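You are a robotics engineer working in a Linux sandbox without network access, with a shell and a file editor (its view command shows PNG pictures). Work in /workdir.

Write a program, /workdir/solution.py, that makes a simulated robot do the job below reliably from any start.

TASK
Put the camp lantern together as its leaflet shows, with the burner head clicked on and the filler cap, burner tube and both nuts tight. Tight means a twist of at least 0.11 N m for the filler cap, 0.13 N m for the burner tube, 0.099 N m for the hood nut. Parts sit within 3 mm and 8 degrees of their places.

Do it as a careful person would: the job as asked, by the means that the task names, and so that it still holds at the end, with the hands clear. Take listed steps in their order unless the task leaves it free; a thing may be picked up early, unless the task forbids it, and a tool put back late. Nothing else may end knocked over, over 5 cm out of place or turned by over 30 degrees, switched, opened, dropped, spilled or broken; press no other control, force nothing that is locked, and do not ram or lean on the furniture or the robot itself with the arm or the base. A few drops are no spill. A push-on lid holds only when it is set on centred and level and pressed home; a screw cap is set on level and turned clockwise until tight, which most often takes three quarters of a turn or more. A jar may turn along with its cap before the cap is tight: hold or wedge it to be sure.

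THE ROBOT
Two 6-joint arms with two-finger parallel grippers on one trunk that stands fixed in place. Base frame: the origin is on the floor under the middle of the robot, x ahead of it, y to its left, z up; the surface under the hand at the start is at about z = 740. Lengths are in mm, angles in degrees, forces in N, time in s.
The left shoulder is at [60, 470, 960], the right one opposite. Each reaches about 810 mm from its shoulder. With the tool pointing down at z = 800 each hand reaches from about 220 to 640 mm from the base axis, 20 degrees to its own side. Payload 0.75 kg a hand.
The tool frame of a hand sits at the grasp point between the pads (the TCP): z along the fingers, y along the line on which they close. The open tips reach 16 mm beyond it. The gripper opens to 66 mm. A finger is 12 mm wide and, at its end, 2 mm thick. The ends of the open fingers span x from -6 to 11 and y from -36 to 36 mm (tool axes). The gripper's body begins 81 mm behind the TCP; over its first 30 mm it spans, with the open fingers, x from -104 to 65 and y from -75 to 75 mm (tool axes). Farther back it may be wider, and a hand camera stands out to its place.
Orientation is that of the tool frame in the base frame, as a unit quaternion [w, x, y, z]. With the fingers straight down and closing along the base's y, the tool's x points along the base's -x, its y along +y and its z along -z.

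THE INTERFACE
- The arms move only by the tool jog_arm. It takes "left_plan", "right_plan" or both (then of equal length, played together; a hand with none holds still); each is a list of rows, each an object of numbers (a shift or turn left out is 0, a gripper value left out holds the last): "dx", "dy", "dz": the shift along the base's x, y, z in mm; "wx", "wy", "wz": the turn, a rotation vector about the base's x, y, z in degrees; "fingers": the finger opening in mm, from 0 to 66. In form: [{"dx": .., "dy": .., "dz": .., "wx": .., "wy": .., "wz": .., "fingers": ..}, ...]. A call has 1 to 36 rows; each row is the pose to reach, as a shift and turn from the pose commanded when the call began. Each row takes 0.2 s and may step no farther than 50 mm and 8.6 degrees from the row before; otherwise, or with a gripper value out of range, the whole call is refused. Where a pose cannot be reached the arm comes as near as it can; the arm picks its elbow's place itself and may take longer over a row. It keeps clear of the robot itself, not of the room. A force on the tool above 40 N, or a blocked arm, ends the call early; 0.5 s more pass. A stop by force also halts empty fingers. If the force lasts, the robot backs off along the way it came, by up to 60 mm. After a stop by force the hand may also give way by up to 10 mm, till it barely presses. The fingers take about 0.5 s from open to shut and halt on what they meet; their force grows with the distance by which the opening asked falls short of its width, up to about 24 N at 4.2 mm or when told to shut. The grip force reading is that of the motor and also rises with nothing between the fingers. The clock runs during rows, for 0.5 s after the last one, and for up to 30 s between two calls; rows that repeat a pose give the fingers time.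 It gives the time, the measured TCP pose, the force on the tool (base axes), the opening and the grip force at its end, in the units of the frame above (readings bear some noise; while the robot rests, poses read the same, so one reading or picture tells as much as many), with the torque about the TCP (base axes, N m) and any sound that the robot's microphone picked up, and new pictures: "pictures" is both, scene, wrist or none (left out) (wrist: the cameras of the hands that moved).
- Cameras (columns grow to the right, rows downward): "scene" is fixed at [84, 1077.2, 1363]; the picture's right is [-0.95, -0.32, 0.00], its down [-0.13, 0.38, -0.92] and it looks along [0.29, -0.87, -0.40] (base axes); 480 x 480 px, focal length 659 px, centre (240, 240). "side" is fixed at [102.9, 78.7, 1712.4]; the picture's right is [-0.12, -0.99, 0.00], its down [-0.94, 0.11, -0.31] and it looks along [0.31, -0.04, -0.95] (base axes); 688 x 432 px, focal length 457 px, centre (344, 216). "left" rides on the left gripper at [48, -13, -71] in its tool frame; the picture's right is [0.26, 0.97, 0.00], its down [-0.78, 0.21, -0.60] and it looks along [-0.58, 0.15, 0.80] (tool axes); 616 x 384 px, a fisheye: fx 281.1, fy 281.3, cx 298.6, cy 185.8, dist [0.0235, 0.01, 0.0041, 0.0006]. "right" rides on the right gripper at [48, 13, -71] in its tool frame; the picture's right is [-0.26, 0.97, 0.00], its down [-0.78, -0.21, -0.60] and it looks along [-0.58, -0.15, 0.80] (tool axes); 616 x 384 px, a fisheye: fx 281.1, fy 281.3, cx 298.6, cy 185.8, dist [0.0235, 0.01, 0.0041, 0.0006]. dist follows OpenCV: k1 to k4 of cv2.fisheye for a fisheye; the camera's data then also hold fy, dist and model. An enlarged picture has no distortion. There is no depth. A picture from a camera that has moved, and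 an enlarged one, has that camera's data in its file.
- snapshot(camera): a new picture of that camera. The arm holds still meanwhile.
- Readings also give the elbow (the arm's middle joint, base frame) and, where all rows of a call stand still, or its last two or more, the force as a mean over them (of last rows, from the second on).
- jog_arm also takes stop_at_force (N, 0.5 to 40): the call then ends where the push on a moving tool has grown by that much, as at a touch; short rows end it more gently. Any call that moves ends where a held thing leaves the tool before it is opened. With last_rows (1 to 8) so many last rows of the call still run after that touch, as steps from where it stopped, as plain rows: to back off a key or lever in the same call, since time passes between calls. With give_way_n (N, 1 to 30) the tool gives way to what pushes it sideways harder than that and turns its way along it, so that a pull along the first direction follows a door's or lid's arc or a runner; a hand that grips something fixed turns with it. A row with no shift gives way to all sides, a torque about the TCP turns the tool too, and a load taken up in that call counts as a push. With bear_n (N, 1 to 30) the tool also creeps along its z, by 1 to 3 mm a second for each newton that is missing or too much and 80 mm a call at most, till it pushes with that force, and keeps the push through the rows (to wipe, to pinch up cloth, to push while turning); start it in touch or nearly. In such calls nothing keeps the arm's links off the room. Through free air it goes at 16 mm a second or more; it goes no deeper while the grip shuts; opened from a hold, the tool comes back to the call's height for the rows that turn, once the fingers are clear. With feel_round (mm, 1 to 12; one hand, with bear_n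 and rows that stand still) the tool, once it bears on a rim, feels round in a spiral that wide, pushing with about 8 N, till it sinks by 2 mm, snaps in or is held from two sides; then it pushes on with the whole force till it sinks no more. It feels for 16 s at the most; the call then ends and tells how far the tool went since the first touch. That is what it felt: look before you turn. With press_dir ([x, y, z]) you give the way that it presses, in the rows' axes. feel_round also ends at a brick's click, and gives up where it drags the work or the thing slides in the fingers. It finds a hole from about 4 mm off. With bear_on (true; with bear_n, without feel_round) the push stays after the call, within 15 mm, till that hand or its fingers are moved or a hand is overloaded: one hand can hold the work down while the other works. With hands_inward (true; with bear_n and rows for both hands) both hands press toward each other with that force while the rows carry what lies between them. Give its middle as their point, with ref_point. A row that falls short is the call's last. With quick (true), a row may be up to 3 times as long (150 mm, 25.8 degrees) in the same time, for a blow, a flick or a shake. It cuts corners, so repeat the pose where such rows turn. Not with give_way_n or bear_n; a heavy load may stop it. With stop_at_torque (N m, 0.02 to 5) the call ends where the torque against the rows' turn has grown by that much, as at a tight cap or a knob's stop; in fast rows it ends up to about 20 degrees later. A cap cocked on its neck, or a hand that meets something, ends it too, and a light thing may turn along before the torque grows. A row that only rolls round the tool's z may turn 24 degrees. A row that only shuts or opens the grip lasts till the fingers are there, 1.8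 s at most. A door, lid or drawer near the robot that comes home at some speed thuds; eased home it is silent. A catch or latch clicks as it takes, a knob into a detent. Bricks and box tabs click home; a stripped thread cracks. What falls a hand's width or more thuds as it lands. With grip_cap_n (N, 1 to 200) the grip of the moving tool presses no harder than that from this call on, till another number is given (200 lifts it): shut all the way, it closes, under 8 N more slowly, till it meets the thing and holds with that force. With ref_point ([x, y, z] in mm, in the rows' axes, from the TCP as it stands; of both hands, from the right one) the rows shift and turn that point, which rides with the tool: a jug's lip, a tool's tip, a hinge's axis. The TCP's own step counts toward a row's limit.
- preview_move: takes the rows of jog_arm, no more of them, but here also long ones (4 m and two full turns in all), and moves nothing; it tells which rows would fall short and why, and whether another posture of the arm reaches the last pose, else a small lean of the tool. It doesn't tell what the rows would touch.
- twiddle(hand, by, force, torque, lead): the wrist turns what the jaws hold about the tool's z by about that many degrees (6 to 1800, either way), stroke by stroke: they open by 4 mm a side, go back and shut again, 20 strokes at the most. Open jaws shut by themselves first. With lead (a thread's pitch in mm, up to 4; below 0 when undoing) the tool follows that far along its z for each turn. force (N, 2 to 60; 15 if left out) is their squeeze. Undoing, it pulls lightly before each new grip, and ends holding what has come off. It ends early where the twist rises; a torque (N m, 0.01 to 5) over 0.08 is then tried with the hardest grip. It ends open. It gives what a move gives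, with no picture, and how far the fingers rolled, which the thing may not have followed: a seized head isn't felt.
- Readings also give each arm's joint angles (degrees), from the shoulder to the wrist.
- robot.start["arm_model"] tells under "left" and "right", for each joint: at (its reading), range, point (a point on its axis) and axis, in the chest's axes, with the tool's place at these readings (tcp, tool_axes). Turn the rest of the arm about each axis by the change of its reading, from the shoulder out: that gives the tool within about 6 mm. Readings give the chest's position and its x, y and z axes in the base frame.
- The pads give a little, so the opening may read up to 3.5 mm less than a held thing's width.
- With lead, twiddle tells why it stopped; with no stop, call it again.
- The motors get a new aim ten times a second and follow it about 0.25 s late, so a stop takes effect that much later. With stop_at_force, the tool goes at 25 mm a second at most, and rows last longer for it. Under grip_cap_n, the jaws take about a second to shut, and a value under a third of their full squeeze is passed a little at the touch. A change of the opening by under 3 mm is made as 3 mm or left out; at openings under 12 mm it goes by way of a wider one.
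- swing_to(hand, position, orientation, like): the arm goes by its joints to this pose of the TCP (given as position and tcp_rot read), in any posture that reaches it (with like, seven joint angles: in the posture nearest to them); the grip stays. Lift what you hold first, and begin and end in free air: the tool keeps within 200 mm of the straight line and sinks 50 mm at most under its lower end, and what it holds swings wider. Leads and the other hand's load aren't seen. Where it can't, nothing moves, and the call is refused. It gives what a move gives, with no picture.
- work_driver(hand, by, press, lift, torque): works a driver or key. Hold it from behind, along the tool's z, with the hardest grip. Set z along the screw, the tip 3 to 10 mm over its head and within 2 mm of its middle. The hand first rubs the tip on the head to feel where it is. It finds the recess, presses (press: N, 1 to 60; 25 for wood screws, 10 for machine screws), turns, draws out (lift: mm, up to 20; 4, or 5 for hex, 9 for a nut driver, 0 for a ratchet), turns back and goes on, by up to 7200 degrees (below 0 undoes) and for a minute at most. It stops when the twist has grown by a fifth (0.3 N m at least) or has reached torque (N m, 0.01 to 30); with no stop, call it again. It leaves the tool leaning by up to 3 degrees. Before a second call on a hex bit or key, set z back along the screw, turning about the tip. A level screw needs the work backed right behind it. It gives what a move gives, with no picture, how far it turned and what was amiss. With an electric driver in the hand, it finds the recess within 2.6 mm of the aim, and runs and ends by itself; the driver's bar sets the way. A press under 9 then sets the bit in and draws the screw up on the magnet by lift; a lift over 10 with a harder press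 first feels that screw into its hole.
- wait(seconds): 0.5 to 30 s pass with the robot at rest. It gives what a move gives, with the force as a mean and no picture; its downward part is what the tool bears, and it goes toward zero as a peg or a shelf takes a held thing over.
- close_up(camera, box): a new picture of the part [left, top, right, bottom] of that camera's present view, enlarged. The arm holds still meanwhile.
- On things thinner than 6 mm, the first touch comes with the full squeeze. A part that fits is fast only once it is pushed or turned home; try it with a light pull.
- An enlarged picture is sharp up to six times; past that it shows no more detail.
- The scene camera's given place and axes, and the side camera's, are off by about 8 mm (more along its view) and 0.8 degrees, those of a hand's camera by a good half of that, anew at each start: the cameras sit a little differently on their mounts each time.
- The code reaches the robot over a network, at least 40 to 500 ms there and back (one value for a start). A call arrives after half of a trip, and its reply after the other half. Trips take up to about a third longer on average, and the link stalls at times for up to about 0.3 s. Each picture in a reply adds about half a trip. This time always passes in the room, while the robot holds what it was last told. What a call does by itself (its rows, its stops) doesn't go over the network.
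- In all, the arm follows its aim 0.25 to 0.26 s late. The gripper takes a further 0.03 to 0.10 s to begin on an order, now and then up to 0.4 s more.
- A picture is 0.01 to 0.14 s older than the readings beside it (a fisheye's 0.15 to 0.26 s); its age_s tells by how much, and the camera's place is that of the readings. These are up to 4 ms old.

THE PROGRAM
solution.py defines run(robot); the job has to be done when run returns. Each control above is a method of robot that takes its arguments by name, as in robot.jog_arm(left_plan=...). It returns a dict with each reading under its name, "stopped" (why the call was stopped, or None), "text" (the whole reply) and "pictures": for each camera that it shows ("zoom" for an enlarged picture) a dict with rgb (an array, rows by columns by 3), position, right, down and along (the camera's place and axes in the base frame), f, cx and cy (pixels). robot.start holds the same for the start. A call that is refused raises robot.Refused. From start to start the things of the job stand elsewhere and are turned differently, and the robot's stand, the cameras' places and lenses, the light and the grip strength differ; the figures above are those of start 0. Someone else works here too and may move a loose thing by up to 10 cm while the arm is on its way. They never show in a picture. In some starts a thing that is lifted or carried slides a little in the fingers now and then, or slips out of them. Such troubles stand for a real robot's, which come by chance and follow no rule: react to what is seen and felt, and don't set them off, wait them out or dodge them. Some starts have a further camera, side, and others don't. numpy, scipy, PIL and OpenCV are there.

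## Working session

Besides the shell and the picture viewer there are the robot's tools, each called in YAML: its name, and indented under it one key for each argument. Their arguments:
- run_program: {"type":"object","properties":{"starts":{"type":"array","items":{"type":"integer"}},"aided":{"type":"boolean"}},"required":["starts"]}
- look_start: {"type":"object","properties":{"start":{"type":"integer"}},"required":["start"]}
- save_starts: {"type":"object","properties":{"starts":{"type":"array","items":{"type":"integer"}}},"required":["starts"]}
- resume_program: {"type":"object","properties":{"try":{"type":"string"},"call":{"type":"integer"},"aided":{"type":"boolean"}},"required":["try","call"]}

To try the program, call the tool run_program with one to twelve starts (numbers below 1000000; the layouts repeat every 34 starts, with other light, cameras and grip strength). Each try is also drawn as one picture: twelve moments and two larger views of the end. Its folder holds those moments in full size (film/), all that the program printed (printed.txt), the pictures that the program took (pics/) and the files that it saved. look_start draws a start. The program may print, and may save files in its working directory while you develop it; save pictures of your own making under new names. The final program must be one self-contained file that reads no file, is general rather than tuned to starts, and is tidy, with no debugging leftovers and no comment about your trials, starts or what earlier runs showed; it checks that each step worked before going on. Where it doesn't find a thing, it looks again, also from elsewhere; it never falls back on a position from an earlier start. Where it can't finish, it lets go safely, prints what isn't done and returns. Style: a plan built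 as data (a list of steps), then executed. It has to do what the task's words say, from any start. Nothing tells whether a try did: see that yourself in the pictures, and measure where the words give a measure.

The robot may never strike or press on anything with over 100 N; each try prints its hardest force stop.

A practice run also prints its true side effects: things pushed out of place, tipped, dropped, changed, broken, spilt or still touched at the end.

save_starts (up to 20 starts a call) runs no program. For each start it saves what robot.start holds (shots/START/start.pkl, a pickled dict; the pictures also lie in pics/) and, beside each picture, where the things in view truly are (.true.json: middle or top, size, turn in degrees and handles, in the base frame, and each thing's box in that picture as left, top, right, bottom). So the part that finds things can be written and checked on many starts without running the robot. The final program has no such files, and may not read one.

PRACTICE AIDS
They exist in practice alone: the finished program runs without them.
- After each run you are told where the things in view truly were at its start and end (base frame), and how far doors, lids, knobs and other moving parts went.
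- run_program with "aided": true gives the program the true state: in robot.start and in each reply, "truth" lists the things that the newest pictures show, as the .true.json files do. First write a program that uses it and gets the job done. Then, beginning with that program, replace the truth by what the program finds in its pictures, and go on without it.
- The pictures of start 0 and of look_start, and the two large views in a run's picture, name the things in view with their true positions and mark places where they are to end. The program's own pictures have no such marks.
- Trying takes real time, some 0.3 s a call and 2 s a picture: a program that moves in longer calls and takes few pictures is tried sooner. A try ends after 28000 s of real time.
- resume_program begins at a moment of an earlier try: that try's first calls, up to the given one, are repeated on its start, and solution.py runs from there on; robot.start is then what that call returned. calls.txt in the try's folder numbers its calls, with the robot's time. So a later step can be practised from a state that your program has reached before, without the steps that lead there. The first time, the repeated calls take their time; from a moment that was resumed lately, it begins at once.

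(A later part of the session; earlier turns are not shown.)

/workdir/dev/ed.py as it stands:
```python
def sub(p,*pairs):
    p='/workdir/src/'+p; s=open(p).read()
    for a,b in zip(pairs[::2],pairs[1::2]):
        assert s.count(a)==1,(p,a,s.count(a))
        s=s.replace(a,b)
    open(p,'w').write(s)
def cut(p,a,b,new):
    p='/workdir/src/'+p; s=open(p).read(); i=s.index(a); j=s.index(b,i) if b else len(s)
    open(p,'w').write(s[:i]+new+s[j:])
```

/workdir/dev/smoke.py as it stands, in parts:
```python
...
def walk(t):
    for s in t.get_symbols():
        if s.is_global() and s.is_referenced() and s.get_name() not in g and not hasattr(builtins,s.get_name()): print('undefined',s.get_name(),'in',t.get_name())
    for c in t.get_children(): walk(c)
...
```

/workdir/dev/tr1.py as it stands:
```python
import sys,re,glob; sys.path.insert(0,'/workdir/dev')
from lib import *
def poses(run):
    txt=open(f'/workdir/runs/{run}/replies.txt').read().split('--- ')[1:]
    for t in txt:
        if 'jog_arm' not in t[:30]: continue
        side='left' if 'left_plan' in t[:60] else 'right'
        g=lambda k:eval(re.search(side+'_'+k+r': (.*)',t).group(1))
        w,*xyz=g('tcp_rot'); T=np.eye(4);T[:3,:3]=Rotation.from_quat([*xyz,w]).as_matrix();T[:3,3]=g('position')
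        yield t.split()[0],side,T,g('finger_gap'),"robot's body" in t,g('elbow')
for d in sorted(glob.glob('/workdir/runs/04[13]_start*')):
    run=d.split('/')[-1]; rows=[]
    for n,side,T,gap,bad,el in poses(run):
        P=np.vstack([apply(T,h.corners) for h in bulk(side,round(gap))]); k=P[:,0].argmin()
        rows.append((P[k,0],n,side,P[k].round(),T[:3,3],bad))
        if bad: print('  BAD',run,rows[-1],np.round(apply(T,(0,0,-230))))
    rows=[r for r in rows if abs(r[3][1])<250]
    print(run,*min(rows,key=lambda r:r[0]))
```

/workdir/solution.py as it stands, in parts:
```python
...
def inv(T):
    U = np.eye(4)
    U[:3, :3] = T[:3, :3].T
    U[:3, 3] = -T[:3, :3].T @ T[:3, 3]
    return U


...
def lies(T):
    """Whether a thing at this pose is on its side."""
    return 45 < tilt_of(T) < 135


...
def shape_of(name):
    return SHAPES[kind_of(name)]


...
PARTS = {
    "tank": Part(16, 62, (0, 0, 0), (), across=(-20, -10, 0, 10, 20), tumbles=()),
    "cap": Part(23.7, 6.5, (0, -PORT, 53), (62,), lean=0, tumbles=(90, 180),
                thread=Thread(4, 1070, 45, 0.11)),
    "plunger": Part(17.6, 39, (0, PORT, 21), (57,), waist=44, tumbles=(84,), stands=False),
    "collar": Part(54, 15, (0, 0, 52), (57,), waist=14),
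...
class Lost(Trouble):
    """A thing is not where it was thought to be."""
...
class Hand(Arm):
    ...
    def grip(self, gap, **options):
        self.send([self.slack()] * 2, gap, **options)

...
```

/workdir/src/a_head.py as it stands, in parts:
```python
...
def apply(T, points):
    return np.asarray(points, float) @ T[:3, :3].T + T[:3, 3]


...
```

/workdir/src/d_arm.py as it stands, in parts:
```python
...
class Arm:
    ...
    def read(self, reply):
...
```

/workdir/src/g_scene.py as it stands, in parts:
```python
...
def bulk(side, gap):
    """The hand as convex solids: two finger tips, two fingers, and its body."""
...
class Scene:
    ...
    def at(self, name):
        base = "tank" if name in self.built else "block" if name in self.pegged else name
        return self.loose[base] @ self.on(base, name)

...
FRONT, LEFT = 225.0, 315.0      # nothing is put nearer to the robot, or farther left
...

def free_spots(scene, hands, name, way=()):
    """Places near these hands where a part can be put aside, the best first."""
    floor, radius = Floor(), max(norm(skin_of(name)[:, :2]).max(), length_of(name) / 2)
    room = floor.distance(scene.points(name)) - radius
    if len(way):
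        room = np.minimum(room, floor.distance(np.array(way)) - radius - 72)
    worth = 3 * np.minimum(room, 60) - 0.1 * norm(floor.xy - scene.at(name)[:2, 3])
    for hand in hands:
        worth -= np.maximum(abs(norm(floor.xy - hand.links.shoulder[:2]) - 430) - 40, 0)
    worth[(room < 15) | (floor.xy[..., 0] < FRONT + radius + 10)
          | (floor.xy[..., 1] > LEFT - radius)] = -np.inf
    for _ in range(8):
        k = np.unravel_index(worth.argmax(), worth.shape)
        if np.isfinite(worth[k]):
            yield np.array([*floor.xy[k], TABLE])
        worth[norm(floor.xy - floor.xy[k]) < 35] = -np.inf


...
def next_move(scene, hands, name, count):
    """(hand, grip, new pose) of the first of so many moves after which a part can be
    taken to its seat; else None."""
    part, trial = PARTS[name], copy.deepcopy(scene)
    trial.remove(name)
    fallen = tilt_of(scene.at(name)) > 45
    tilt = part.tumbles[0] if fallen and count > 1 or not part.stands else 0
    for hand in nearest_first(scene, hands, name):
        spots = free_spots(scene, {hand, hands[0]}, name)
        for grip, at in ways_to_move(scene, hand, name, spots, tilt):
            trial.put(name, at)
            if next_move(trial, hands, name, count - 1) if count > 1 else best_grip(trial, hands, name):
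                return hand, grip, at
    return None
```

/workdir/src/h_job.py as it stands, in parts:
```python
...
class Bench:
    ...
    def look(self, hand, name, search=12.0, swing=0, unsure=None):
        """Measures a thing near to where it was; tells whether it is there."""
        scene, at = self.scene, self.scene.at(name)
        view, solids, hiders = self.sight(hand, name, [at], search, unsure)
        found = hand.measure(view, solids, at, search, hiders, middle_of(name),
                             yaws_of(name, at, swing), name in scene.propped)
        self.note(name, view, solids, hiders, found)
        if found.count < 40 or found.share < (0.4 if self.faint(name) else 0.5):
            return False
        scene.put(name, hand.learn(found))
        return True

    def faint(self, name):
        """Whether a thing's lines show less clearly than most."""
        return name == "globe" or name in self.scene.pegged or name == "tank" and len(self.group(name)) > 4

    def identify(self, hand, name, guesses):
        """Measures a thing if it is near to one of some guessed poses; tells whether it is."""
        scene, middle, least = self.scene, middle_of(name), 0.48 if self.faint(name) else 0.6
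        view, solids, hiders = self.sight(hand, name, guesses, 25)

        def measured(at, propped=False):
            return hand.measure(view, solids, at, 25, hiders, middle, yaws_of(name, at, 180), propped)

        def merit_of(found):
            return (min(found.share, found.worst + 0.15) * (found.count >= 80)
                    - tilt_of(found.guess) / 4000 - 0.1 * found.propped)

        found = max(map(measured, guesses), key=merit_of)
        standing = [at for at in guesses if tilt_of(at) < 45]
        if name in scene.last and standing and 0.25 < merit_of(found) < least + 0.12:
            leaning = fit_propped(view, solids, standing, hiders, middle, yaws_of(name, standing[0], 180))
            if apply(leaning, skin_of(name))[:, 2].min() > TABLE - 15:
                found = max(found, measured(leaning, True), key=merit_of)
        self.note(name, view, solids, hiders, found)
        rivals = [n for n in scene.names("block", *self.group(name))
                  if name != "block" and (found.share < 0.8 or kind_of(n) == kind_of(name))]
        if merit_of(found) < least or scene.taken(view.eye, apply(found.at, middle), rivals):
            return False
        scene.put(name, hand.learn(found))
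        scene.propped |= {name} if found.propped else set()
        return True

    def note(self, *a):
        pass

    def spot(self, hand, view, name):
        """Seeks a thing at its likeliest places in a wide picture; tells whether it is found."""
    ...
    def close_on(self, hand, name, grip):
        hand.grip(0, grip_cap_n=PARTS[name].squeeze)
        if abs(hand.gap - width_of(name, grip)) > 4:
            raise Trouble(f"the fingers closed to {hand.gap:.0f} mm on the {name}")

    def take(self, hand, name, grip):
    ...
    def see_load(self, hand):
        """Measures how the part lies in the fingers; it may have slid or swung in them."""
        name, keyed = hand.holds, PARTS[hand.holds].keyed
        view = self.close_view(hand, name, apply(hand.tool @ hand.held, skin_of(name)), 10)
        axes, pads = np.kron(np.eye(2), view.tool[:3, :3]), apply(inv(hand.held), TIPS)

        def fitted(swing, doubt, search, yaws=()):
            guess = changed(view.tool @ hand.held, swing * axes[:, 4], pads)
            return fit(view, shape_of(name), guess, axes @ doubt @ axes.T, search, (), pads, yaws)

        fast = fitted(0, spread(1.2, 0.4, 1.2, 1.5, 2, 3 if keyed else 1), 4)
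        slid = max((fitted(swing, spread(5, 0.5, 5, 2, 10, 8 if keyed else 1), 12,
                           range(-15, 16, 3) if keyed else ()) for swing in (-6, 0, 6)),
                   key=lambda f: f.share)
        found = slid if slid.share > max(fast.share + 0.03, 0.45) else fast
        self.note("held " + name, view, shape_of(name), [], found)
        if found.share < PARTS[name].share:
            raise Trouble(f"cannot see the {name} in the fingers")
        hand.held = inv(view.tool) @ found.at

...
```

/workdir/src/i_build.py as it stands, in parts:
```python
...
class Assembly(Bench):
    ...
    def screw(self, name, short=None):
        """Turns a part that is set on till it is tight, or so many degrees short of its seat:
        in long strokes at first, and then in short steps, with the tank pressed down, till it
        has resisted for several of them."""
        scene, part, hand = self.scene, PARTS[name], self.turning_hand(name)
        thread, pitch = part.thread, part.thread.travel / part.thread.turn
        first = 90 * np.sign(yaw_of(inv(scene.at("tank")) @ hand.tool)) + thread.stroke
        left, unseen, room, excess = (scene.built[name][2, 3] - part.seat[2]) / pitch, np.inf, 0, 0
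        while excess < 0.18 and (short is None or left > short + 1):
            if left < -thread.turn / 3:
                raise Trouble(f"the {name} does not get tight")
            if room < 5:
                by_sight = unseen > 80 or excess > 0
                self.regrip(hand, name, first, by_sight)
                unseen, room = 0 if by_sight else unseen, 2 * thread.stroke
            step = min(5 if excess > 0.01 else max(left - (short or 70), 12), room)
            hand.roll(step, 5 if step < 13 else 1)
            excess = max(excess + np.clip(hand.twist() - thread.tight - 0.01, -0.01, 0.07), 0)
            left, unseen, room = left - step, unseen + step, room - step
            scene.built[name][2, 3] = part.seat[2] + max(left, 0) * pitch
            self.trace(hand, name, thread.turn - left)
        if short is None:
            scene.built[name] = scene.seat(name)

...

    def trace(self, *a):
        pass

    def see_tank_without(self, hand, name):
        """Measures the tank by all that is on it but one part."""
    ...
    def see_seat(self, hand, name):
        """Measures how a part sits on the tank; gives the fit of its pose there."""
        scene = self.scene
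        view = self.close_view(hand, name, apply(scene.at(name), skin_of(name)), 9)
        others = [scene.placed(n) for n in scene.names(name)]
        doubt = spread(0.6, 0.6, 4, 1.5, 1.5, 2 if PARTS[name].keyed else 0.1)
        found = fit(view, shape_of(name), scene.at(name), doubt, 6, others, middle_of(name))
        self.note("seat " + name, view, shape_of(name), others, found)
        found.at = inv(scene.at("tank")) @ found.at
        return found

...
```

```bash
cd /workdir; cat > dev/tr2.py <<'EOF'
exec(open('/workdir/dev/tr1.py').read().split('for d in sorted')[0])
for d in sorted(glob.glob('/workdir/runs/04[1]_start*')):
    run=d.split('/')[-1]; rows=[]
    for n,side,T,gap,bad,el in poses(run):
        P=np.vstack([apply(T,h.corners) for h in bulk(side,round(gap))]); m=P[:,0]-np.interp(P[:,2],(890,950),(168,115)); k=m.argmin()
        rows.append((round(m[k]),n,side,P[k].round(),T[:3,3],bad))
    print(run,*min([r for r in rows if abs(r[3][1])<300],key=lambda r:r[0]))
EOF
python3 dev/tr2.py; cat dev/p2.py; cat dev/build.sh dev/smoke.py
```

```text
041_start138 15 301 left [175. -12. 899.] [282.1   4.9 813.3] False
041_start139 13 293 left [178.  -1. 894.] [287.1  15.9 811. ] False
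041_start140 -12 242 left [154.  24. 892.] [267.3  33.2 813.5] False
041_start141 18 1036 left [186. -55. 880.] [271.9 -57.  804.3] False
041_start142 9 288 left [172. -73. 895.] [278.4 -54.  808.9] False
041_start143 13 264 left [176.  12. 896.] [285.3  15.5 812.5] False
041_start144 21 135 left [174.   4. 907.] [277.3  22.7 817.5] False
041_start145 26 223 left [184.  12. 902.] [291.8  13.5 816.2] False
041_start146 11 259 left [177.  -0. 892.] [289.2  11.5 812.7] False
041_start147 28 259 left [187. -17. 901.] [290.4   9.3 812.9] False
041_start148 10 247 left [178.  -5. 889.] [289.7   6.6 809.4] False
041_start149 20 281 left [184.  -3. 895.] [289.8  19.7 810.1] False
from s1 import *
import time
class R: pass
class Dry(Assembly):
    def move(s,name,hand,grip,at): s.out+=f' MOVE {name}:{hand.side[0]}{lean_of(grip):.0f}{"e"*int(endwise(grip))}->{at[:2,3].astype(int)}t{tilt_of(at):.0f}'; s.scene.remove(name); s.scene.put(name,at)
def mk(s,noise,rng):
    r=R();r.start=start(s);j=Dry(r);sc=j.scene;j.out=''
    for n,a in true_poses(truth(s)):
        if n=='tank' or n in('block','collar','frame','mantle','globe','hood'): sc.loose[n]=pose((*rng.normal(0,noise,2),0))@a
    for h in j.hands: h.offsets=rng.normal(0,noise/6,6)*(.3,.3,.5,1,.5,1)
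    sc.back=sc.points()[:,0].max()+15
    return j
def one(a):
    s,noise,seed=a;rng=np.random.default_rng(seed*100+s)
    t=time.time();j=mk(s,noise,rng);sc,H=j.scene,j.hands
    try:
        way,TURN,block=tank_way(sc,*H)
        j.out=f"{s} T{way[-1].astype(int)}{TURN:.0f}"
        for n in block: j.put_aside(n,way)
        if not any(ways_to_take(sc,h,'tank') for h in H): j.out+=' TANK NONE'
        sc.loose['tank']=upright((*way[-1],740),TURN)
        for n in list(PARTS)[1:]:
            b=j.bring_near(n)
            ln=lean_of(b[1]);v=max(v for v,_ in ways_to_seat(sc,b[0],n,b[1]))
            if ln>42 or v<18: j.out+=f" {n}:{b[0].side[0]}{ln:.0f}"+(f'({v:.0f})' if v<18 else '')
            sc.remove(n); sc.built[n]=pose(PARTS[n].seat)
    except Trouble as e: j.out+=f' FAIL {e}'
    return j.out+' %.0fs'%(time.time()-t)
if __name__=='__main__':
  from multiprocessing import Pool
  for o in Pool(2).imap(one,[(s,float(sys.argv[1]),int(sys.argv[2])) for s in [int(a) for a in sys.argv[3:]] or range(34)]): print(o,flush=True)
#!/bin/bash
# build.sh [extra files]: src/*.py (+ extras) -> solution.py
cd /workdir; cat src/*.py "$@" > solution.py; python3 -m py_compile solution.py && wc -l solution.py
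# runs solution.py against a stub robot up to its first call; also pyflakes-like name check
import sys,os,pickle,runpy,ast,builtins,symtable
os.makedirs('/tmp/smoke',exist_ok=True);os.chdir('/tmp/smoke')
class Stop(BaseException): pass
class R:
    start=pickle.load(open('/workdir/shots/0/start.pkl','rb'))
    class Refused(Exception): pass
    def __getattr__(s,n):
        def f(**k): raise Stop(n)
        return f
g=runpy.run_path('/workdir/solution.py')
def walk(t):
    for s in t.get_symbols():
        if s.is_global() and s.is_referenced() and s.get_name() not in g and not hasattr(builtins,s.get_name()): print('undefined',s.get_name(),'in',t.get_name())
    for c in t.get_children(): walk(c)
walk(symtable.symtable(open('/workdir/solution.py').read(),'s','exec'))
try: g['run'](R()); print('returned without a call')
except Stop as e: print('ok up to',e)
```

```bash
cd /workdir; cat src/b_vision.py src/c_shapes.py
```

```text
# ------------------------------------------------------------------ shapes

class Lathe:
    """A turned solid.  Its outline of (r, z) runs with the solid on the left;
    a third value of 0 marks a corner that shows no line of its own."""

    def __init__(self, outline, at=(0, 0), sides=True):
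        self.rz = np.array([p[:2] for p in outline], float)
        self.sharp = np.array([len(p) < 3 and p[0] > 0 for p in outline])
        self.at = np.array([*at, 0.0])
        self.sides = sides
        run = unit(np.diff(self.rz, axis=0))
        self.normal = np.c_[run[:, 1], -run[:, 0]]

    def edges(self, eye, step):
        """Points, tangents and outward normals of the lines seen from eye."""
        eye = eye - self.at
        far, toward = np.hypot(eye[0], eye[1]) + 1e-9, np.arctan2(eye[1], eye[0])
        (r, z), (nr, nz) = self.rz.T, self.normal.T
        closed = np.allclose(self.rz[0], self.rz[-1])
        found = []
        for j in range(len(r) - closed):
            if r[j] <= 0:
                continue
            beside = [k % len(nr) for k in (j - 1, j) if closed or 0 <= k < len(nr)]
            a = np.linspace(0, 2 * np.pi, max(12, int(2 * np.pi * r[j] / step)), False)
            facing = sum(nr[k] * (far * np.cos(a) - r[j]) + nz[k] * (eye[2] - z[j]) > 0
                         for k in beside)
            a = toward + a[facing >= 1 if self.sharp[j] else facing == len(beside) - 1]
            c, s, one = np.cos(a), np.sin(a), np.ones(len(a))
            n = unit(self.normal[beside].sum(0))
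            if self.sharp[j] or len(beside) == 2:
                found.append(np.c_[r[j] * c, r[j] * s, z[j] * one, -s, c, 0 * one,
                                   n[0] * c, n[0] * s, n[1] * one])
        for k in np.flatnonzero((nr > 0.05) & self.sides):
            cos = (r[k] - nz[k] * (eye[2] - z[k]) / nr[k]) / far
            count = int(round(norm(self.rz[k + 1] - self.rz[k]) / step))
            if abs(cos) >= 1 or count == 0:
                continue
            t = (np.arange(count)[:, None] + 0.5) / count
            rr, zz = (self.rz[k] + t * (self.rz[k + 1] - self.rz[k])).T
            for a in (toward + np.arccos(cos), toward - np.arccos(cos)):
                c, s = np.cos(a), np.sin(a)
                rest = [-nz[k] * c, -nz[k] * s, nr[k], nr[k] * c, nr[k] * s, nz[k]]
                found.append(np.c_[rr * c, rr * s, zz, np.tile(rest, (count, 1))])
        found = np.vstack(found + [np.zeros((0, 9))])
        found[:, :3] += self.at
        return found

    def skin(self):
        """Points all over the surface."""
        rings = [a + t * (b - a) for a, b in zip(self.rz, self.rz[1:])
                 for t in np.linspace(0, 1, int(norm(b - a) / 6) + 1, False)]
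        return self.at + [(r * np.cos(a), r * np.sin(a), z) for r, z in [*rings, self.rz[-1]]
                          for a in np.linspace(0, 2 * np.pi, int(r) + 3, False)]

    def hides(self, points, eye):
        """Whether the solid lies between each point and the eye."""
        p, d = points - self.at, eye - points
        (r, z), (nr, nz) = self.rz.T, self.normal.T
        level = nr * r[:-1] + nz * z[:-1]
        u, v = level - nz * p[:, 2:], -nz * d[:, 2:]
        a = nr ** 2 * (d[:, :2] ** 2).sum(1)[:, None] - v * v
        b = nr ** 2 * (p[:, :2] * d[:, :2]).sum(1)[:, None] - u * v
        c = nr ** 2 * (p[:, :2] ** 2).sum(1)[:, None] - u * u
        square = b * b - a * c
        a = np.where(abs(a) < 1e-9, 1e-9, a)
        hit = np.zeros(len(p), bool)
        for sign in (-1, 1):
            t = (-b + sign * np.sqrt(np.maximum(square, 0))) / a
            radius = np.hypot(p[:, :1] + t * d[:, :1], p[:, 1:2] + t * d[:, 1:2])
            dr, dz = radius - r[:-1], p[:, 2:] + t * d[:, 2:] - z[:-1]
            along = (nr * dz - nz * dr) / norm(np.diff(self.rz, axis=0))
            hit |= ((t > 0) & (t < 1) & (along >= 0) & (along <= 1)
                    & (abs(nr * dr + nz * dz) < 0.01)).any(1)
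        return hit


class Lines:
    """Straight lines on a surface that faces the given way."""

    def __init__(self, ends, normal=(0, 0, 1)):
        self.ends = np.array(ends, float).reshape(-1, 2, 3)
        self.normals = np.broadcast_to(np.array(normal, float), (len(self.ends), 3))

    def edges(self, eye, step):
        found = [np.zeros((0, 9))]
        for (a, b), n in zip(self.ends, self.normals):
            count = int(round(norm(b - a) / step))
            t = (np.arange(count)[:, None] + 0.5) / max(count, 1)
            found.append(np.c_[a + t * (b - a), np.tile([*unit(b - a), *n], (count, 1))])
        return np.vstack(found)

    def skin(self):
        return self.edges(None, 5.0)[:, :3]

    def hides(self, points, eye):
        return np.zeros(len(points), bool)


class Hull(Lines):
    """The convex solid round some corners; a plain one shows no lines."""

    def __init__(self, corners, plain=False):
        hull = ConvexHull(corners)
        self.planes, self.corners = hull.equations, hull.points[hull.vertices]
        ends, normals = [], []
        for i, others in enumerate([] if plain else hull.neighbors):
            for k, j in enumerate(others):
                if i < j and self.planes[i, :3] @ self.planes[j, :3] < 0.9:
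                    ends.append(hull.points[np.delete(hull.simplices[i], k)])
                    normals.append(unit(self.planes[i, :3] + self.planes[j, :3]))
        super().__init__(ends, np.reshape(normals, (-1, 3)))

    def hides(self, points, eye):
        height = points @ self.planes[:, :3].T + self.planes[:, 3]
        rate = (eye - points) @ self.planes[:, :3].T + 1e-12
        t = -height / rate
        return (np.where(rate < 0, t, 0).max(1).clip(0)
                < np.where(rate > 0, t, 1).min(1).clip(None, 1))


class Placed:
    """Some solids at a pose, as one solid; a clear one hides nothing."""

    def __init__(self, solids, at=np.eye(4), lines=True, clear=False):
        self.solids, self.at, self.lines, self.clear = solids, at, lines, clear

    def outlines(self, eye, step):
        """The edges of each simple solid in it."""
        eye, found = apply(inv(self.at), eye), []
        for solid in self.solids if self.lines else []:
            found += (solid.outlines(eye, step) if isinstance(solid, Placed)
                      else [solid.edges(eye, step)])
        return [np.c_[apply(self.at, e[:, :3]), e[:, 3:6] @ self.at[:3, :3].T,
                      e[:, 6:] @ self.at[:3, :3].T] for e in found]

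    def skin(self):
        return apply(self.at, np.vstack([solid.skin() for solid in self.solids]))

    def hides(self, points, eye):
        back = inv(self.at)
        points, eye = apply(back, points), apply(back, eye)
        hidden = np.zeros(len(points), bool)
        for solid in [] if self.clear else self.solids:
            hidden[~hidden] = solid.hides(points[~hidden], eye)
        return hidden


def box(x, y, z):
    return [(a, b, c) for a in x for b in y for c in z]


# ---------------------------------------------------------------- pictures

def camera_pose(data):
    T = np.eye(4)
    T[:3, :3] = Rotation.from_matrix(
        np.c_[data["right"], data["down"], data["along"]]).as_matrix()
    T[:3, 3] = data["position"]
    return T


class Picture:
    """A picture, its lens, its camera's pose and the solids that ride with it."""

    PAD = 40

    def __init__(self, data, at, screens=()):
        self.maps = {}
        self.rgb = np.asarray(data["rgb"])
        self.image = np.sqrt(self.rgb.astype(np.float32) + 8) * 16
        self.f = np.array([data["f"], data.get("fy", data["f"])], float)
        self.centre = np.array([data["cx"], data["cy"]], float) - 0.5
        self.dist = data.get("dist")
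        self.at, self.eye, self.screens = at, at[:3, 3], list(screens)
        self.size = np.array(self.rgb.shape[1::-1])

    def by_blueness(self):
        """The same picture with glass standing out from wood."""
        other = copy.copy(self)
        r, g, b = np.moveaxis(cv2.GaussianBlur(self.rgb.astype(np.float32), (0, 0), 0.8), -1, 0)
        other.maps = {}
        other.image = np.dstack([500 * (b - r) / (b + r + 30), 4 * np.sqrt(g + 8)])
        return other

    def project(self, points):
        p = apply(inv(self.at), points)
        if self.dist is None:
            return self.centre + self.f * p[..., :2] / np.maximum(p[..., 2:], 1.0)
        off = np.maximum(norm(p[..., :2]), 1e-9)
        a = np.arctan2(off, p[..., 2])
        bent = a * np.polyval([*self.dist[::-1], 1.0], a * a)
        return self.centre + self.f * p[..., :2] * (bent / off)[..., None]

    def holds(self, pixels, margin=3):
        return ((pixels > margin) & (pixels < self.size - 1 - margin)).all(-1)

    def shows(self, points):
        """The share of these points that are in the picture and not behind the fingers."""
        seen = self.holds(self.project(points))
        for screen in self.screens:
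            seen &= ~screen.hides(points, self.eye)
        return seen.mean()

    def scale(self, point):
        """Pixels per mm at a point."""
        return norm(self.project(point + self.at[:3, 0]) - self.project(point))

    def colours(self, pixels, image=None):
        grid = np.asarray(pixels, np.float32).reshape(len(pixels), -1, 2)
        return cv2.remap(self.image if image is None else image, grid, None, cv2.INTER_LINEAR,
                         borderMode=cv2.BORDER_REPLICATE).reshape(*np.shape(pixels)[:-1], -1)

    def visible_edges(self, thing, others=(), spacing=5.0):
        """The points and tangents of a placed thing's lines that this picture shows,
        and weights that give its small features their due."""
        lines = thing.outlines(self.eye, spacing / self.scale(thing.at[:3, 3]))
        e = np.vstack([np.c_[line, np.full(len(line), k)] for k, line in enumerate(lines)])
        e = e[self.holds(self.project(e[:, :3]))]
        for solid in [thing, *others, *self.screens]:
            clear = e[:, :3] + 0.12 * e[:, 6:9] + 0.6 * unit(self.eye - e[:, :3])
            e = e[~solid.hides(clear, self.eye)]
        owner = e[:, 9].astype(int)
        weights = np.bincount(owner).clip(25)[owner] ** -0.5
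        return e[:, :3], e[:, 3:6], weights / max(weights.sum(), 1e-9)

    def across(self, points, tangents):
        """The pixels of points on lines, and the unit normals of these lines there."""
        pixels = self.project(points)
        run = unit(self.project(points + 0.05 * tangents) - pixels)
        return pixels, np.c_[-run[:, 1], run[:, 0]]

    def steps(self, pixels, normals, reach, stride=1.0):
        """How strongly the colour changes across a line, at offsets along each normal."""
        offsets = np.arange(-reach - 1, reach + 2) * stride
        grid = (pixels[:, None, None] + offsets[:, None, None] * normals[:, None, None]
                + np.array([-2, -1, 0, 1, 2.0])[:, None] * (normals[:, None, None, ::-1] * (1, -1)))
        line = self.colours(grid).mean(2)
        return norm(line[:, 2:] - line[:, :-2])

    def edge_maps(self, k):
        """For twelve directions, where the picture, k times smaller, has such an edge."""
        if k not in self.maps:
            small = cv2.resize(self.image, None, fx=1 / k, fy=1 / k, interpolation=cv2.INTER_AREA)
            small = cv2.GaussianBlur(small, (0, 0), 0.7)
            gx, gy = (cv2.Sobel(small, cv2.CV_32F, a, 1 - a) / 4 for a in (1, 0))
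            self.maps[k] = []
            for a in np.arange(12, dtype=np.float32) * np.pi / 12:
                c, s = np.cos(a), np.sin(a)
                g = np.maximum(norm(c * gx + s * gy) - 1.5 * norm(c * gy - s * gx), 0)
                self.maps[k].append(np.pad(cv2.GaussianBlur(g / (g + 14), (0, 0), 0.9), self.PAD))
        return self.maps[k]


# ---------------------------------------------------------- fitting shapes

def shifted(picture, thing, doubt, search, others=()):
    """The pose within search mm of a placed thing's at which its lines match best,
    and how well they do."""
    points, tangents, weights = picture.visible_edges(thing, others, 7.0)
    if len(points) < 8:
        return 0.0, thing.at
    middle = points.mean(0)
    reach = search * picture.scale(middle)
    k = max(1, round(reach / 24))
    r, maps = int(reach / k) + 1, picture.edge_maps(k)
    pixels, normals = picture.across(points, tangents)
    ways = np.round(np.arctan2(normals[:, 1], normals[:, 0]) / np.pi * 12).astype(int) % 12
    cells = np.round((pixels + 0.5) / k - 0.5).astype(int) + Picture.PAD
    score = sum(weight * maps[way][y - r:y + r + 1, x - r:x + r + 1]
                for weight, way, (x, y) in zip(weights, ways, cells))
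    shift = (np.array(np.unravel_index(score.argmax(), score.shape))[::-1] - r) * k
    J = (picture.project(middle + 0.01 * np.eye(3)) - picture.project(middle)).T / 0.01
    gain = doubt[:3, :3] @ J.T
    return score.max(), pose(gain @ np.linalg.solve(J @ gain + 1e-3 * np.eye(2), shift)) @ thing.at


def nearest_edges(picture, pixels, normals, reach):
    """For each point of a line: the offset of the likeliest edge, and its weight."""
    r = int(np.ceil(reach)) + 1
    g = picture.steps(pixels, normals, r)
    peak = (g[:, 1:-1] >= g[:, :-2]) & (g[:, 1:-1] > g[:, 2:])
    firm = g[:, 1:-1] ** 2 / (g[:, 1:-1] ** 2 + 10.0 ** 2)
    score = peak * firm * np.exp(-0.5 * (np.arange(1 - r, r) / (0.7 * reach)) ** 2)
    best, rows = score.argmax(1), np.arange(len(g))
    a, b, c = (g[rows, best + i] for i in range(3))
    offset = best + 1 - r + (0.5 * (a - c) / np.minimum(a - 2 * b + c, -1e-6)).clip(-0.5, 0.5)
    return offset, firm[rows, best] * peak[rows, best]


def spread(*deviations):
    """The covariance of independent errors: shifts along x, y, z and turns round them."""
    return np.diag(np.square(deviations, dtype=float))


def change(before, after, pivot=(0, 0, 0)):
    """The shift of a thing's pivot and its turn between two poses."""
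    return np.r_[apply(after, pivot) - apply(before, pivot), turn_of(after @ inv(before))]


def changed(at, by, pivot=(0, 0, 0)):
    centre = apply(at, pivot)
    return pose(centre + by[:3], by[3:]) @ pose(-centre) @ at


def settled(at, model, pivot):
    """The pose nearest to at that has the tilt and the height of the model."""
    shift = change(model, at, pivot)[:2]
    return changed(model, (*shift, 0, 0, 0, yaw_of(at) - yaw_of(model)), pivot)


class Fit:
    """A fitted pose and its covariance; the share of the lines in view that lie on edges,
    the same for their worst direction, and the number of their points."""

    def __init__(self, at, doubt, share=0.0, worst=0.0, count=0):
        self.at, self.doubt, self.share, self.worst, self.count = at, doubt, share, worst, count


def refine(view, solids, at, guess, doubt, others, pivot):
    """Moves the solids from a pose till their lines lie on the picture's edges."""
    stiff = np.linalg.inv(doubt)
    for stage, reach in enumerate((9, 7, 6, 5, 4, 3, 3, 2.5, 2.5, 2.5)):
        if stage in (0, 3, 7):
            x, t, due = view.visible_edges(Placed(solids, at), others)
            x, t = apply(inv(at), x), t @ at[:3, :3]
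        if len(x) < 12:
            return Fit(at, doubt)
        points = apply(at, x)
        pixels, normals = view.across(points, t @ at[:3, :3].T)
        offset, firm = nearest_edges(view, pixels, normals, reach)
        pull = np.stack([((view.project(points + 0.01 * a) - pixels) * normals).sum(1)
                         for a in np.eye(3)], 1) / 0.01
        J = np.c_[pull, np.radians(np.cross(points - apply(at, pivot), pull))]
        weight = firm * due * min(len(x), 40) / ((0.35 * reach) ** 2 + (0.15 * norm(pull)) ** 2)
        off, move = change(guess, at, pivot), np.zeros(6)
        for _ in range(4):
            w = weight / (1 + ((offset - J @ move) / (0.35 * reach)) ** 2)
            left = np.linalg.inv(J.T * w @ J + stiff)
            move = left @ (J.T * w @ offset - stiff @ off)
        at = changed(at, move, pivot)
    matched = due * firm * (abs(offset - J @ move) < 1.7)
    shares = np.linalg.solve(normals.T * due @ normals + 0.02 * np.eye(2), normals.T * matched @ normals)
    return Fit(at, left, matched.sum(), np.linalg.eigvals(shares).real.min(), len(x))


def fit(view, solids, guess, doubt, search, others=(), pivot=(0, 0, 0), yaws=()):
    """The pose of the solids that matches a picture best.  doubt is the covariance of the
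    guess at the pivot; the search goes so many mm to all sides, and through these yaws."""
    def likeliest(poses, reach, count):
        starts = [shifted(view, Placed(solids, at), doubt, reach, others) for at in poses]
        return [at for _, at in sorted(starts, key=lambda start: -start[0])[:count]]

    def best(starts):
        return max((refine(view, solids, at, guess, doubt, others, pivot) for at in starts),
                   key=lambda f: f.share)

    def turned(at, angles):
        return [changed(at, (0, 0, 0, 0, 0, angle), pivot) for angle in angles]

    def staggered(poses, by):
        return [pose(d * by * ray) @ at for d in depths for at in poses]

    ray = unit(apply(guess, pivot) - view.eye)
    vague = (ray @ np.linalg.inv(doubt[:3, :3]) @ ray) ** -0.5
    depths = np.arange(-2.4, 2.5, 1.2 if vague > 2 else 2.4) if vague > 0.8 else [0]
    starts = likeliest(turned(guess, yaws), search, 2) if len(yaws) > 1 else [guess]
    found = best(likeliest(staggered(starts, vague), search, 3))
    for _ in range(3):
        starts, before = [found.at], found.share
        if len(yaws):
            starts += likeliest(turned(found.at, {-6, -4, -2, 2, 4, 6, *yaws}), 1.5, 2)
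        if len(yaws) and np.ptp(yaws) > 180:
            starts += likeliest(turned(found.at, range(174, 187, 2)), 1.5, 2)
        if vague > 2 and found.share < 0.75:
            starts += likeliest(staggered([found.at], vague / 2), 8, 2)
        found = best(starts)
        if found.share < before + 0.03:
            break
    return found


def fit_propped(view, solids, guesses, others, pivot, yaws):
    """The pose of solids that lean on something, in any direction, near upright guesses."""
    doubt = spread(30, 30, 10, 8, 8, 30 if len(yaws) else 0.1)
    starts = [changed(at, (0, 0, tilt / 2, *(tilt * spin("z", heading)[:2, 0]), 0), pivot)
              for at in guesses for tilt in (14, 30) for heading in range(0, 360, 45)]
    starts.sort(key=lambda at: -shifted(view, Placed(solids, at), doubt, 25, others)[0])
    return max((fit(view, solids, at, doubt, 25, others, pivot, yaws) for at in starts[:3]),
               key=lambda f: f.share * (f.count >= 80)).at


# -------------------------------------------------------------- the things

TABLE = 740.0
ROD = 37.0      # from the lantern's axis to a rod
PORT = 41.1     # from the tank's axis to the pump bush and to the filler neck
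BLOCK = (65, 85, 27)    # a top corner of the block that carries the small parts


def hole(radius, z, at):
    return Lathe([(radius + 0.5, z + 0.01, 0), (radius, z + 0.01), (radius, z - 0.01, 0)], at)


def bore(radius):
    """The start of the outline of a part that is hollow from below."""
    return [(0, 9), (radius, 9, 0), (radius, 0)]


def rim(corners):
    return Lines([(corners[i], corners[i - 1]) for i in range(len(corners))])


SHAPES = {
    "tank": [
        Lathe([(0, 0), (58.8, 0), (58.8, 2, 0), (56.5, 4.9), (56.5, 41.5, 0), (55.6, 45.2, 0),
               (54.4, 48.6, 0), (52.4, 51, 0), (50.6, 52), (23.45, 52), (23.45, 54.9),
               (21.5, 57), (0, 57)]),
        Lathe([(8.35, 52), (8.35, 56.9), (5.45, 56.9), (5.45, 40)], (0, PORT)),
        Lathe([(8, 52), (8, 60.9), (7, 62), (0, 62)], (0, -PORT)),
        Hull(box((-5.95, 5.95), (-7.95, 7.95), (57, 84.9)) + box((-4.6, 4.6), (-6.5, 6.5), (87.3,))),
        Lathe([(3.95, 87.3), (3.95, 96.3), (2.95, 98), (0, 98)]),
        Placed([Lathe([(0, 65.5), (10.9, 65.5), (10.9, 71), (0, 71)]),
                Lathe([(2.4, 56.4, 0), (2.4, 65.5)])], pose((0, 0, 35.9), (0, -90, 0)))],
    "block": [Hull(np.multiply(box((-1, 1), (-1, 1), (0, 1)), BLOCK))],
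    "plunger": [Lathe([(0, 0), (4.2, 0), (5, 0.8), (5, 5.6), (2.47, 5.6), (2.47, 36.4), (8.2, 36.4),
                       (8.8, 37.1), (8.8, 48.9), (7.85, 50), (0, 50)])],
    "cap": [Lathe([*bore(8.45), (11.85, 0), (11.85, 9.45), (11.85, 12.9), (10.9, 14), (0, 14)])],
    "collar": [Lathe([(23.95, 0), (27, 0), (27, 27.3), (26.65, 27.8), (23.95, 27.8),
                      (23.95, 0)])],
    "frame": [
        Lathe([(0, 0), (43, 0), (43, 3), (32.35, 3), (32.35, 9), (29.6, 9), (29.6, 3), (13, 3),
               (13, 8), (0, 8)]),
        rim([(6.35, 8.35, 8), (-6.35, 8.35, 8), (-6.35, -8.35, 8), (6.35, -8.35, 8)]),
        *(Lathe([(2.3, 3), (2.3, 73.15), (2.3, 84.1), (1.4, 85.1), (0, 85.1)], (0, y))
          for y in (ROD, -ROD))],
    "tube": [Lathe([*bore(4.3), (8.85, 0), (8.85, 12.5), (6.45, 12.5), (6.45, 22), (4, 22), (4, 27),
                    (3, 28), (0, 28)])],
    "head": [Lathe([*bore(4.4), (12.9, 0), (12.9, 2.8), (12, 3.9, 0), (8, 3.9), (8, 12, 0),
                    (6.45, 14.2), (0, 14.2)])],
    "mantle": [Lathe([*bore(8.5), (11.5, 0), (11.5, 11.6), (11.5, 11.9, 0), (12, 17.6, 0),
                      (10.5, 22.6, 0), (6.2, 26, 0), (2.9, 27, 0), (0, 27)])],
    "globe": [Placed([Lathe([(26.3, 0), (29.1, 0), (29.1, 68), (26.3, 68), (26.3, 0)])],
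                     clear=True)],
    "hood": [Lathe([(0, 0), (48, 0), (48, 3), (21, 3), (21, 12.4, 0), (20.2, 13.3, 0),
                    (10, 15.3, 0), (0, 16)]),
             *(hole(3.25, 3, (0, y)) for y in (ROD, -ROD))],
    "nut": [Lathe([(2.75, 0), (5.5, 0), (5.5, 10.3), (7.95, 10.3), (7.95, 20.5), (7.5, 21),
                   (2.75, 21), (2.75, 0)])],
}

# Where the small parts stand on the block.
ON_BLOCK = {"plunger": (-38, 58, 5), "cap": (-38, 0, 27), "tube": (-38, -58, 27),
            "nut 1": (38, 58, 27), "nut 2": (38, 0, 27), "head": (38, -58, 27)}


def kind_of(name):
    return name.split()[0]


def shape_of(name):
    return SHAPES[kind_of(name)]


@dataclass
class Thread:
    """How a part is screwed down."""
    travel: float           # from where it is set on to its seat
    turn: float             # degrees that this takes
    stroke: float           # degrees that the fingers have room for, to either side
    tight: float            # N m


@dataclass
class Part:
    """How a part is held and where it goes."""
    width: float            # between the fingers
    tips: float             # height of the finger tips over its foot
    seat: tuple             # of its foot on the tank
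    gates: tuple            # heights of its foot where it meets a narrow place
    depth: float = 3.0      # by which it sinks past such a place when it is in
    lean: float = 55        # of the hand that sets it on, at the most
    squeeze: float = 200    # of the grip, in N
    share: float = 0.4      # of its lines that show at the least, in the hand or on the tank
    framed: bool = False    # whether the frame, not the tank, sets its place
    keyed: bool = False     # whether it goes on only in line with the rods
    blinds: bool = False    # whether it hides the tank from the camera while it is held
    across: tuple = None    # turns of the hand against the part that may be used
    waist: float = 7        # height at which it is taken when it has fallen over
    tumbles: tuple = (90,)  # tilts at which it may come to rest after a fall
    stands: bool = True     # whether it can be stood on its foot
    thread: Thread = None
    clicks: bool = False


NUT = dict(lean=0, framed=True, waist=16, tumbles=(90, 180), thread=Thread(4.3, 2150, 55, 0.099))
PARTS = {
    "tank": Part(16, 62, (0, 0, 0), (), across=(-20, -10, 0, 10, 20), tumbles=()),
    "cap": Part(23.7, 6.5, (0, -PORT, 53), (62,), lean=0, tumbles=(90, 180),
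                thread=Thread(4, 1070, 45, 0.11)),
    "plunger": Part(17.6, 39, (0, PORT, 21), (57,), waist=44, tumbles=(84,), stands=False),
    "collar": Part(54, 15, (0, 0, 52), (57,), waist=14),
    "frame": Part(26, 3.8, (0, 0, 80), (98, 86), keyed=True, across=(70, 80, 90, 100, 110),
                  tumbles=()),
    "tube": Part(17.7, 6.5, (0, 0, 88), (98,), lean=0, thread=Thread(5, 1470, 22, 0.13)),
    "head": Part(16, 6.5, (0, 0, 110), (116,), depth=1.3, lean=20, tumbles=(), clicks=True),
    "mantle": Part(23, 7, (0, 0, 114), (124.2,), squeeze=14),
    "globe": Part(58.2, 50, (0, 0, 83), (165, 89), squeeze=16, share=0.22, framed=True, waist=34),
    "hood": Part(42, 5, (0, 0, 151), (165,), framed=True, keyed=True, blinds=True,
                 across=tuple(range(30, 151, 10)), tumbles=()),
    "nut 1": Part(15.9, 15.5, (0, ROD, 154), (165,), **NUT),
    "nut 2": Part(15.9, 15.5, (0, -ROD, 154), (165,), **NUT),
}


@lru_cache(None)
def skin_of(name):
    points = Placed(shape_of(name)).skin()
    return points[np.unique(np.round(points / 3), axis=0, return_index=True)[1]]


@lru_cache(None)
def length_of(name):
    return Placed(shape_of(name)).skin()[:, 2].max()


def middle_of(name):
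    return np.array([0, 0, length_of(name) / 2])


def resting(name, point, yaw=0.0, tilt=0.0):
    """The pose of a thing that rests at a tilt, with its middle over a point."""
    tipped = pose(turn=(0, tilt, 0))
    lowest = apply(tipped, Placed(shape_of(name)).skin())[:, 2].min()
    return upright(point, yaw) @ pose((-apply(tipped, middle_of(name))[0], 0, -lowest)) @ tipped
```

```bash
cd /workdir; cat > /tmp/e1.py <<'EOF'
import sys; sys.path.insert(0,'/workdir/dev')
from ed import *
H,I,G='/workdir/src/h_job.py','/workdir/src/i_build.py','/workdir/src/g_scene.py'
def rep(f,a,b):
    s=open(f).read(); assert s.count(a)==1,(f,a,s.count(a)); open(f,'w').write(s.replace(a,b))
rep(H,'''        self.note(name, view, solids, hiders, found)
        if found.count < 40 or found.share < (0.4 if self.faint(name) else 0.5):
''','''        least = 0.5 if not self.faint(name) else 0.25 if lies(at) else 0.4
        if found.count < 40 or found.share < least:
''')
rep(H,'''        self.note(name, view, solids, hiders, found)
        rivals''','''        rivals''')
rep(H,'''    def note(self, *a):
        pass

''','')
rep(H,'''        self.note("held " + name, view, shape_of(name), [], found)
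''','')
rep(H,'''        hand.grip(0, grip_cap_n=PARTS[name].squeeze)
''','''        hand.grip(0, grip_cap_n=PARTS[name].squeeze)
        if hand.gap < 3 and name in self.scene.loose:
            raise Lost(name, "the fingers miss the {}")
''')
rep(I,'''            self.trace(hand, name, thread.turn - left)
''','')
rep(I,'''    def trace(self, *a):
        pass

''','')
rep(I,'''        self.note("seat " + name, view, shape_of(name), others, found)
''','')
rep(G,'''def free_spots(scene, hands, name, way=()):
    """Places near these hands where a part can be put aside, the best first."""''','''def free_spots(scene, hands, name, way=(), roll=0):
    """Places near these hands where a part can be put aside, the best first: off the
    tank's way, and so far from the robot that the part may still roll some mm."""''')
rep(G,'''< FRONT + radius + 10)
''','''< FRONT + radius + 10 + roll)
''')
rep(G,'''free_spots(scene, {hand, hands[0]}, name)''','''free_spots(scene, {hand, hands[0]}, name, roll=30 if tilt else 0)''')
EOF
python3 /tmp/e1.py
cat > dev/hooks.py <<'EOF'
# inserts the logging hooks into solution.py (dev builds only)
s=open('/workdir/solution.py').read()
for anchor,line in [
 ('        least = 0.5 if not self.faint(name)','        self.note(name, view, solids, hiders, found)\n'),
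 ('        rivals = [n for n in scene.names("block"','        self.note(name, view, solids, hiders, found)\n'),
 ('        if found.share < PARTS[name].share:','        self.note("held " + name, view, shape_of(name), [], found)\n'),
 ('        if short is None:\n','            self.trace(hand, name, thread.turn - left)\n'),
 ('        found.at = inv(scene.at("tank")) @ found.at','        self.note("seat " + name, view, shape_of(name), others, found)\n')]:
    assert s.count(anchor)==1,anchor
    s=s.replace(anchor,line+anchor)
open('/workdir/solution.py','w').write(s)
EOF
cat > dev/build.sh <<'EOF'
#!/bin/bash
# build.sh [extra files]: src/*.py (+ extras) -> solution.py
cd /workdir; cat src/*.py "$@" > solution.py; [ $# -gt 0 ] && python3 dev/hooks.py; python3 -m py_compile solution.py && wc -l solution.py
EOF
dev/build.sh; python3 dev/smoke.py; awk 'length>100' solution.py | wc -l
python3 - <<'EOF'
import ast,re
s=open('/workdir/solution.py').read(); t=ast.parse(s)
names=set()
for n in ast.walk(t):
    if isinstance(n,(ast.FunctionDef,ast.ClassDef)): names.add(n.name)
    if isinstance(n,ast.Name) and isinstance(n.ctx,ast.Store): names.add(n.id)
    if isinstance(n,ast.Attribute) and isinstance(n.ctx,ast.Store): names.add(n.attr)
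    if isinstance(n,ast.arg): names.add(n.arg)
loads={n.id for n in ast.walk(t) if isinstance(n,ast.Name) and isinstance(n.ctx,ast.Load)}|{n.attr for n in ast.walk(t) if isinstance(n,ast.Attribute) and isinstance(n.ctx,ast.Load)}
print('never loaded:',sorted(names-loads))
EOF
cat dev/p3.py | head -30
```

```text
2023 solution.py
undefined radius in top
undefined count in top
undefined k in top
ok up to jog_arm
13
never loaded: ['_']
from p2 import *
def two(k):
    rng=np.random.default_rng(k);s=int(rng.integers(34));j=mk(s,2,rng);sc,H=j.scene,j.hands;t=time.time()
    name,tilt=[(n,t) for n in PARTS for t in (0,*PARTS[n].tumbles) if n not in('tank','nut 2') and (t or n in('cap','head','hood','frame'))][k%13]
    way,TURN,block=tank_way(sc,*H)
    for n in block: j.put_aside(n,way)
    sc.loose['tank']=upright((*way[-1],740),TURN);j.out=''
    for n in list(PARTS)[1:]:
        src=sc.at(n)[:3,3];sc.remove(n)
        if n==name: break
        sc.built[n]=pose(PARTS[n].seat)
    pts=sc.points()
    for _ in range(500):
        p=src+rng.uniform(0,.7)*(sc.at('tank')[:3,3]-src)+rng.normal(0,50,3);p[2]=740
        q=apply(inv(sc.at('block')),p)
        if (abs(q[:2])<(55,75)).all(): p[2]=767
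        elif (abs(q[:2])<(65,85)).all(): continue
        at=resting(name,p,rng.uniform(0,360),tilt);P=apply(at,skin_of(name))
        d=cKDTree(pts[pts[:,2]>p[2]+1]).query(P)[0].min()
        if d>3 and not sc.taken(p) and p[1]<330: break
    sc.put(name,at);sc.back=max(sc.back,sc.points()[:,0].max()+15)
    try: b=j.bring_near(name);j.out+=f' ok {b[0].side[0]}{lean_of(b[1]):.0f}'
    except Trouble as e: j.out+=' FAIL'
    return f"{name} {tilt} k{k} {p.astype(int)} d{d:.0f}{j.out.replace(' MOVE '+name+':',' ')} {time.time()-t:.0f}s"
if __name__=='__main__':
  from multiprocessing import Pool
  for o in sorted(Pool(2).map(two,[int(a) for a in sys.argv[2:]] or range(int(sys.argv[1])),1)): print(o,flush=True)
```

```bash
cd /workdir; awk 'length>100 {print FILENAME": "FNR": "length": "$0}' src/*.py
```

```text
src/b_vision.py: 346: 105:     shares = np.linalg.solve(normals.T * due @ normals + 0.02 * np.eye(2), normals.T * matched @ normals)
src/c_shapes.py: 31: 101:         Hull(box((-5.95, 5.95), (-7.95, 7.95), (57, 84.9)) + box((-4.6, 4.6), (-6.5, 6.5), (87.3,))),
src/f_search.py: 77: 105:     scores = [np.mean([np.roll(score, np.rint(-spin("z", yaw) @ at / Chart.CELL)[:2].astype(int), (1, 0))
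src/g_scene.py: 156: 103:                 (np.r_[across, np.add(across, 180)] if across else range(0, 360, 5 + 5 * (lean < 35)))]
src/g_scene.py: 358: 104:             if next_move(trial, hands, name, count - 1) if count > 1 else best_grip(trial, hands, name):
src/h_job.py: 39: 102:         view = hand.zoom(np.vstack([points + s * margin * a for s in (-1, 1) for a in np.eye(3)[:2]]))
src/h_job.py: 45: 103:         solids = [Placed(shape_of(n), scene.on(name, n), lines=n == name or n not in ("globe", unsure))
src/h_job.py: 65: 107:         return name == "globe" or name in self.scene.pegged or name == "tank" and len(self.group(name)) > 4
src/h_job.py: 73: 102:             return hand.measure(view, solids, at, 25, hiders, middle, yaws_of(name, at, 180), propped)
src/h_job.py: 82: 106:             leaning = fit_propped(view, solids, standing, hiders, middle, yaws_of(name, standing[0], 180))
src/h_job.py: 142: 104:             return scene.clearance(hand.side, hand.links.pose(q + hand.offsets), hand.gap, points, load)
src/h_job.py: 151: 101:             count = int(max(norm(change(hand.links.pose(up[-1]), hand.links.pose(down[0]))[:3]) / 25,
src/i_build.py: 53: 101:             self.scene.built["frame"] = upright((*top[:2], PARTS["frame"].seat[2]), yaw_of(found.at))
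```

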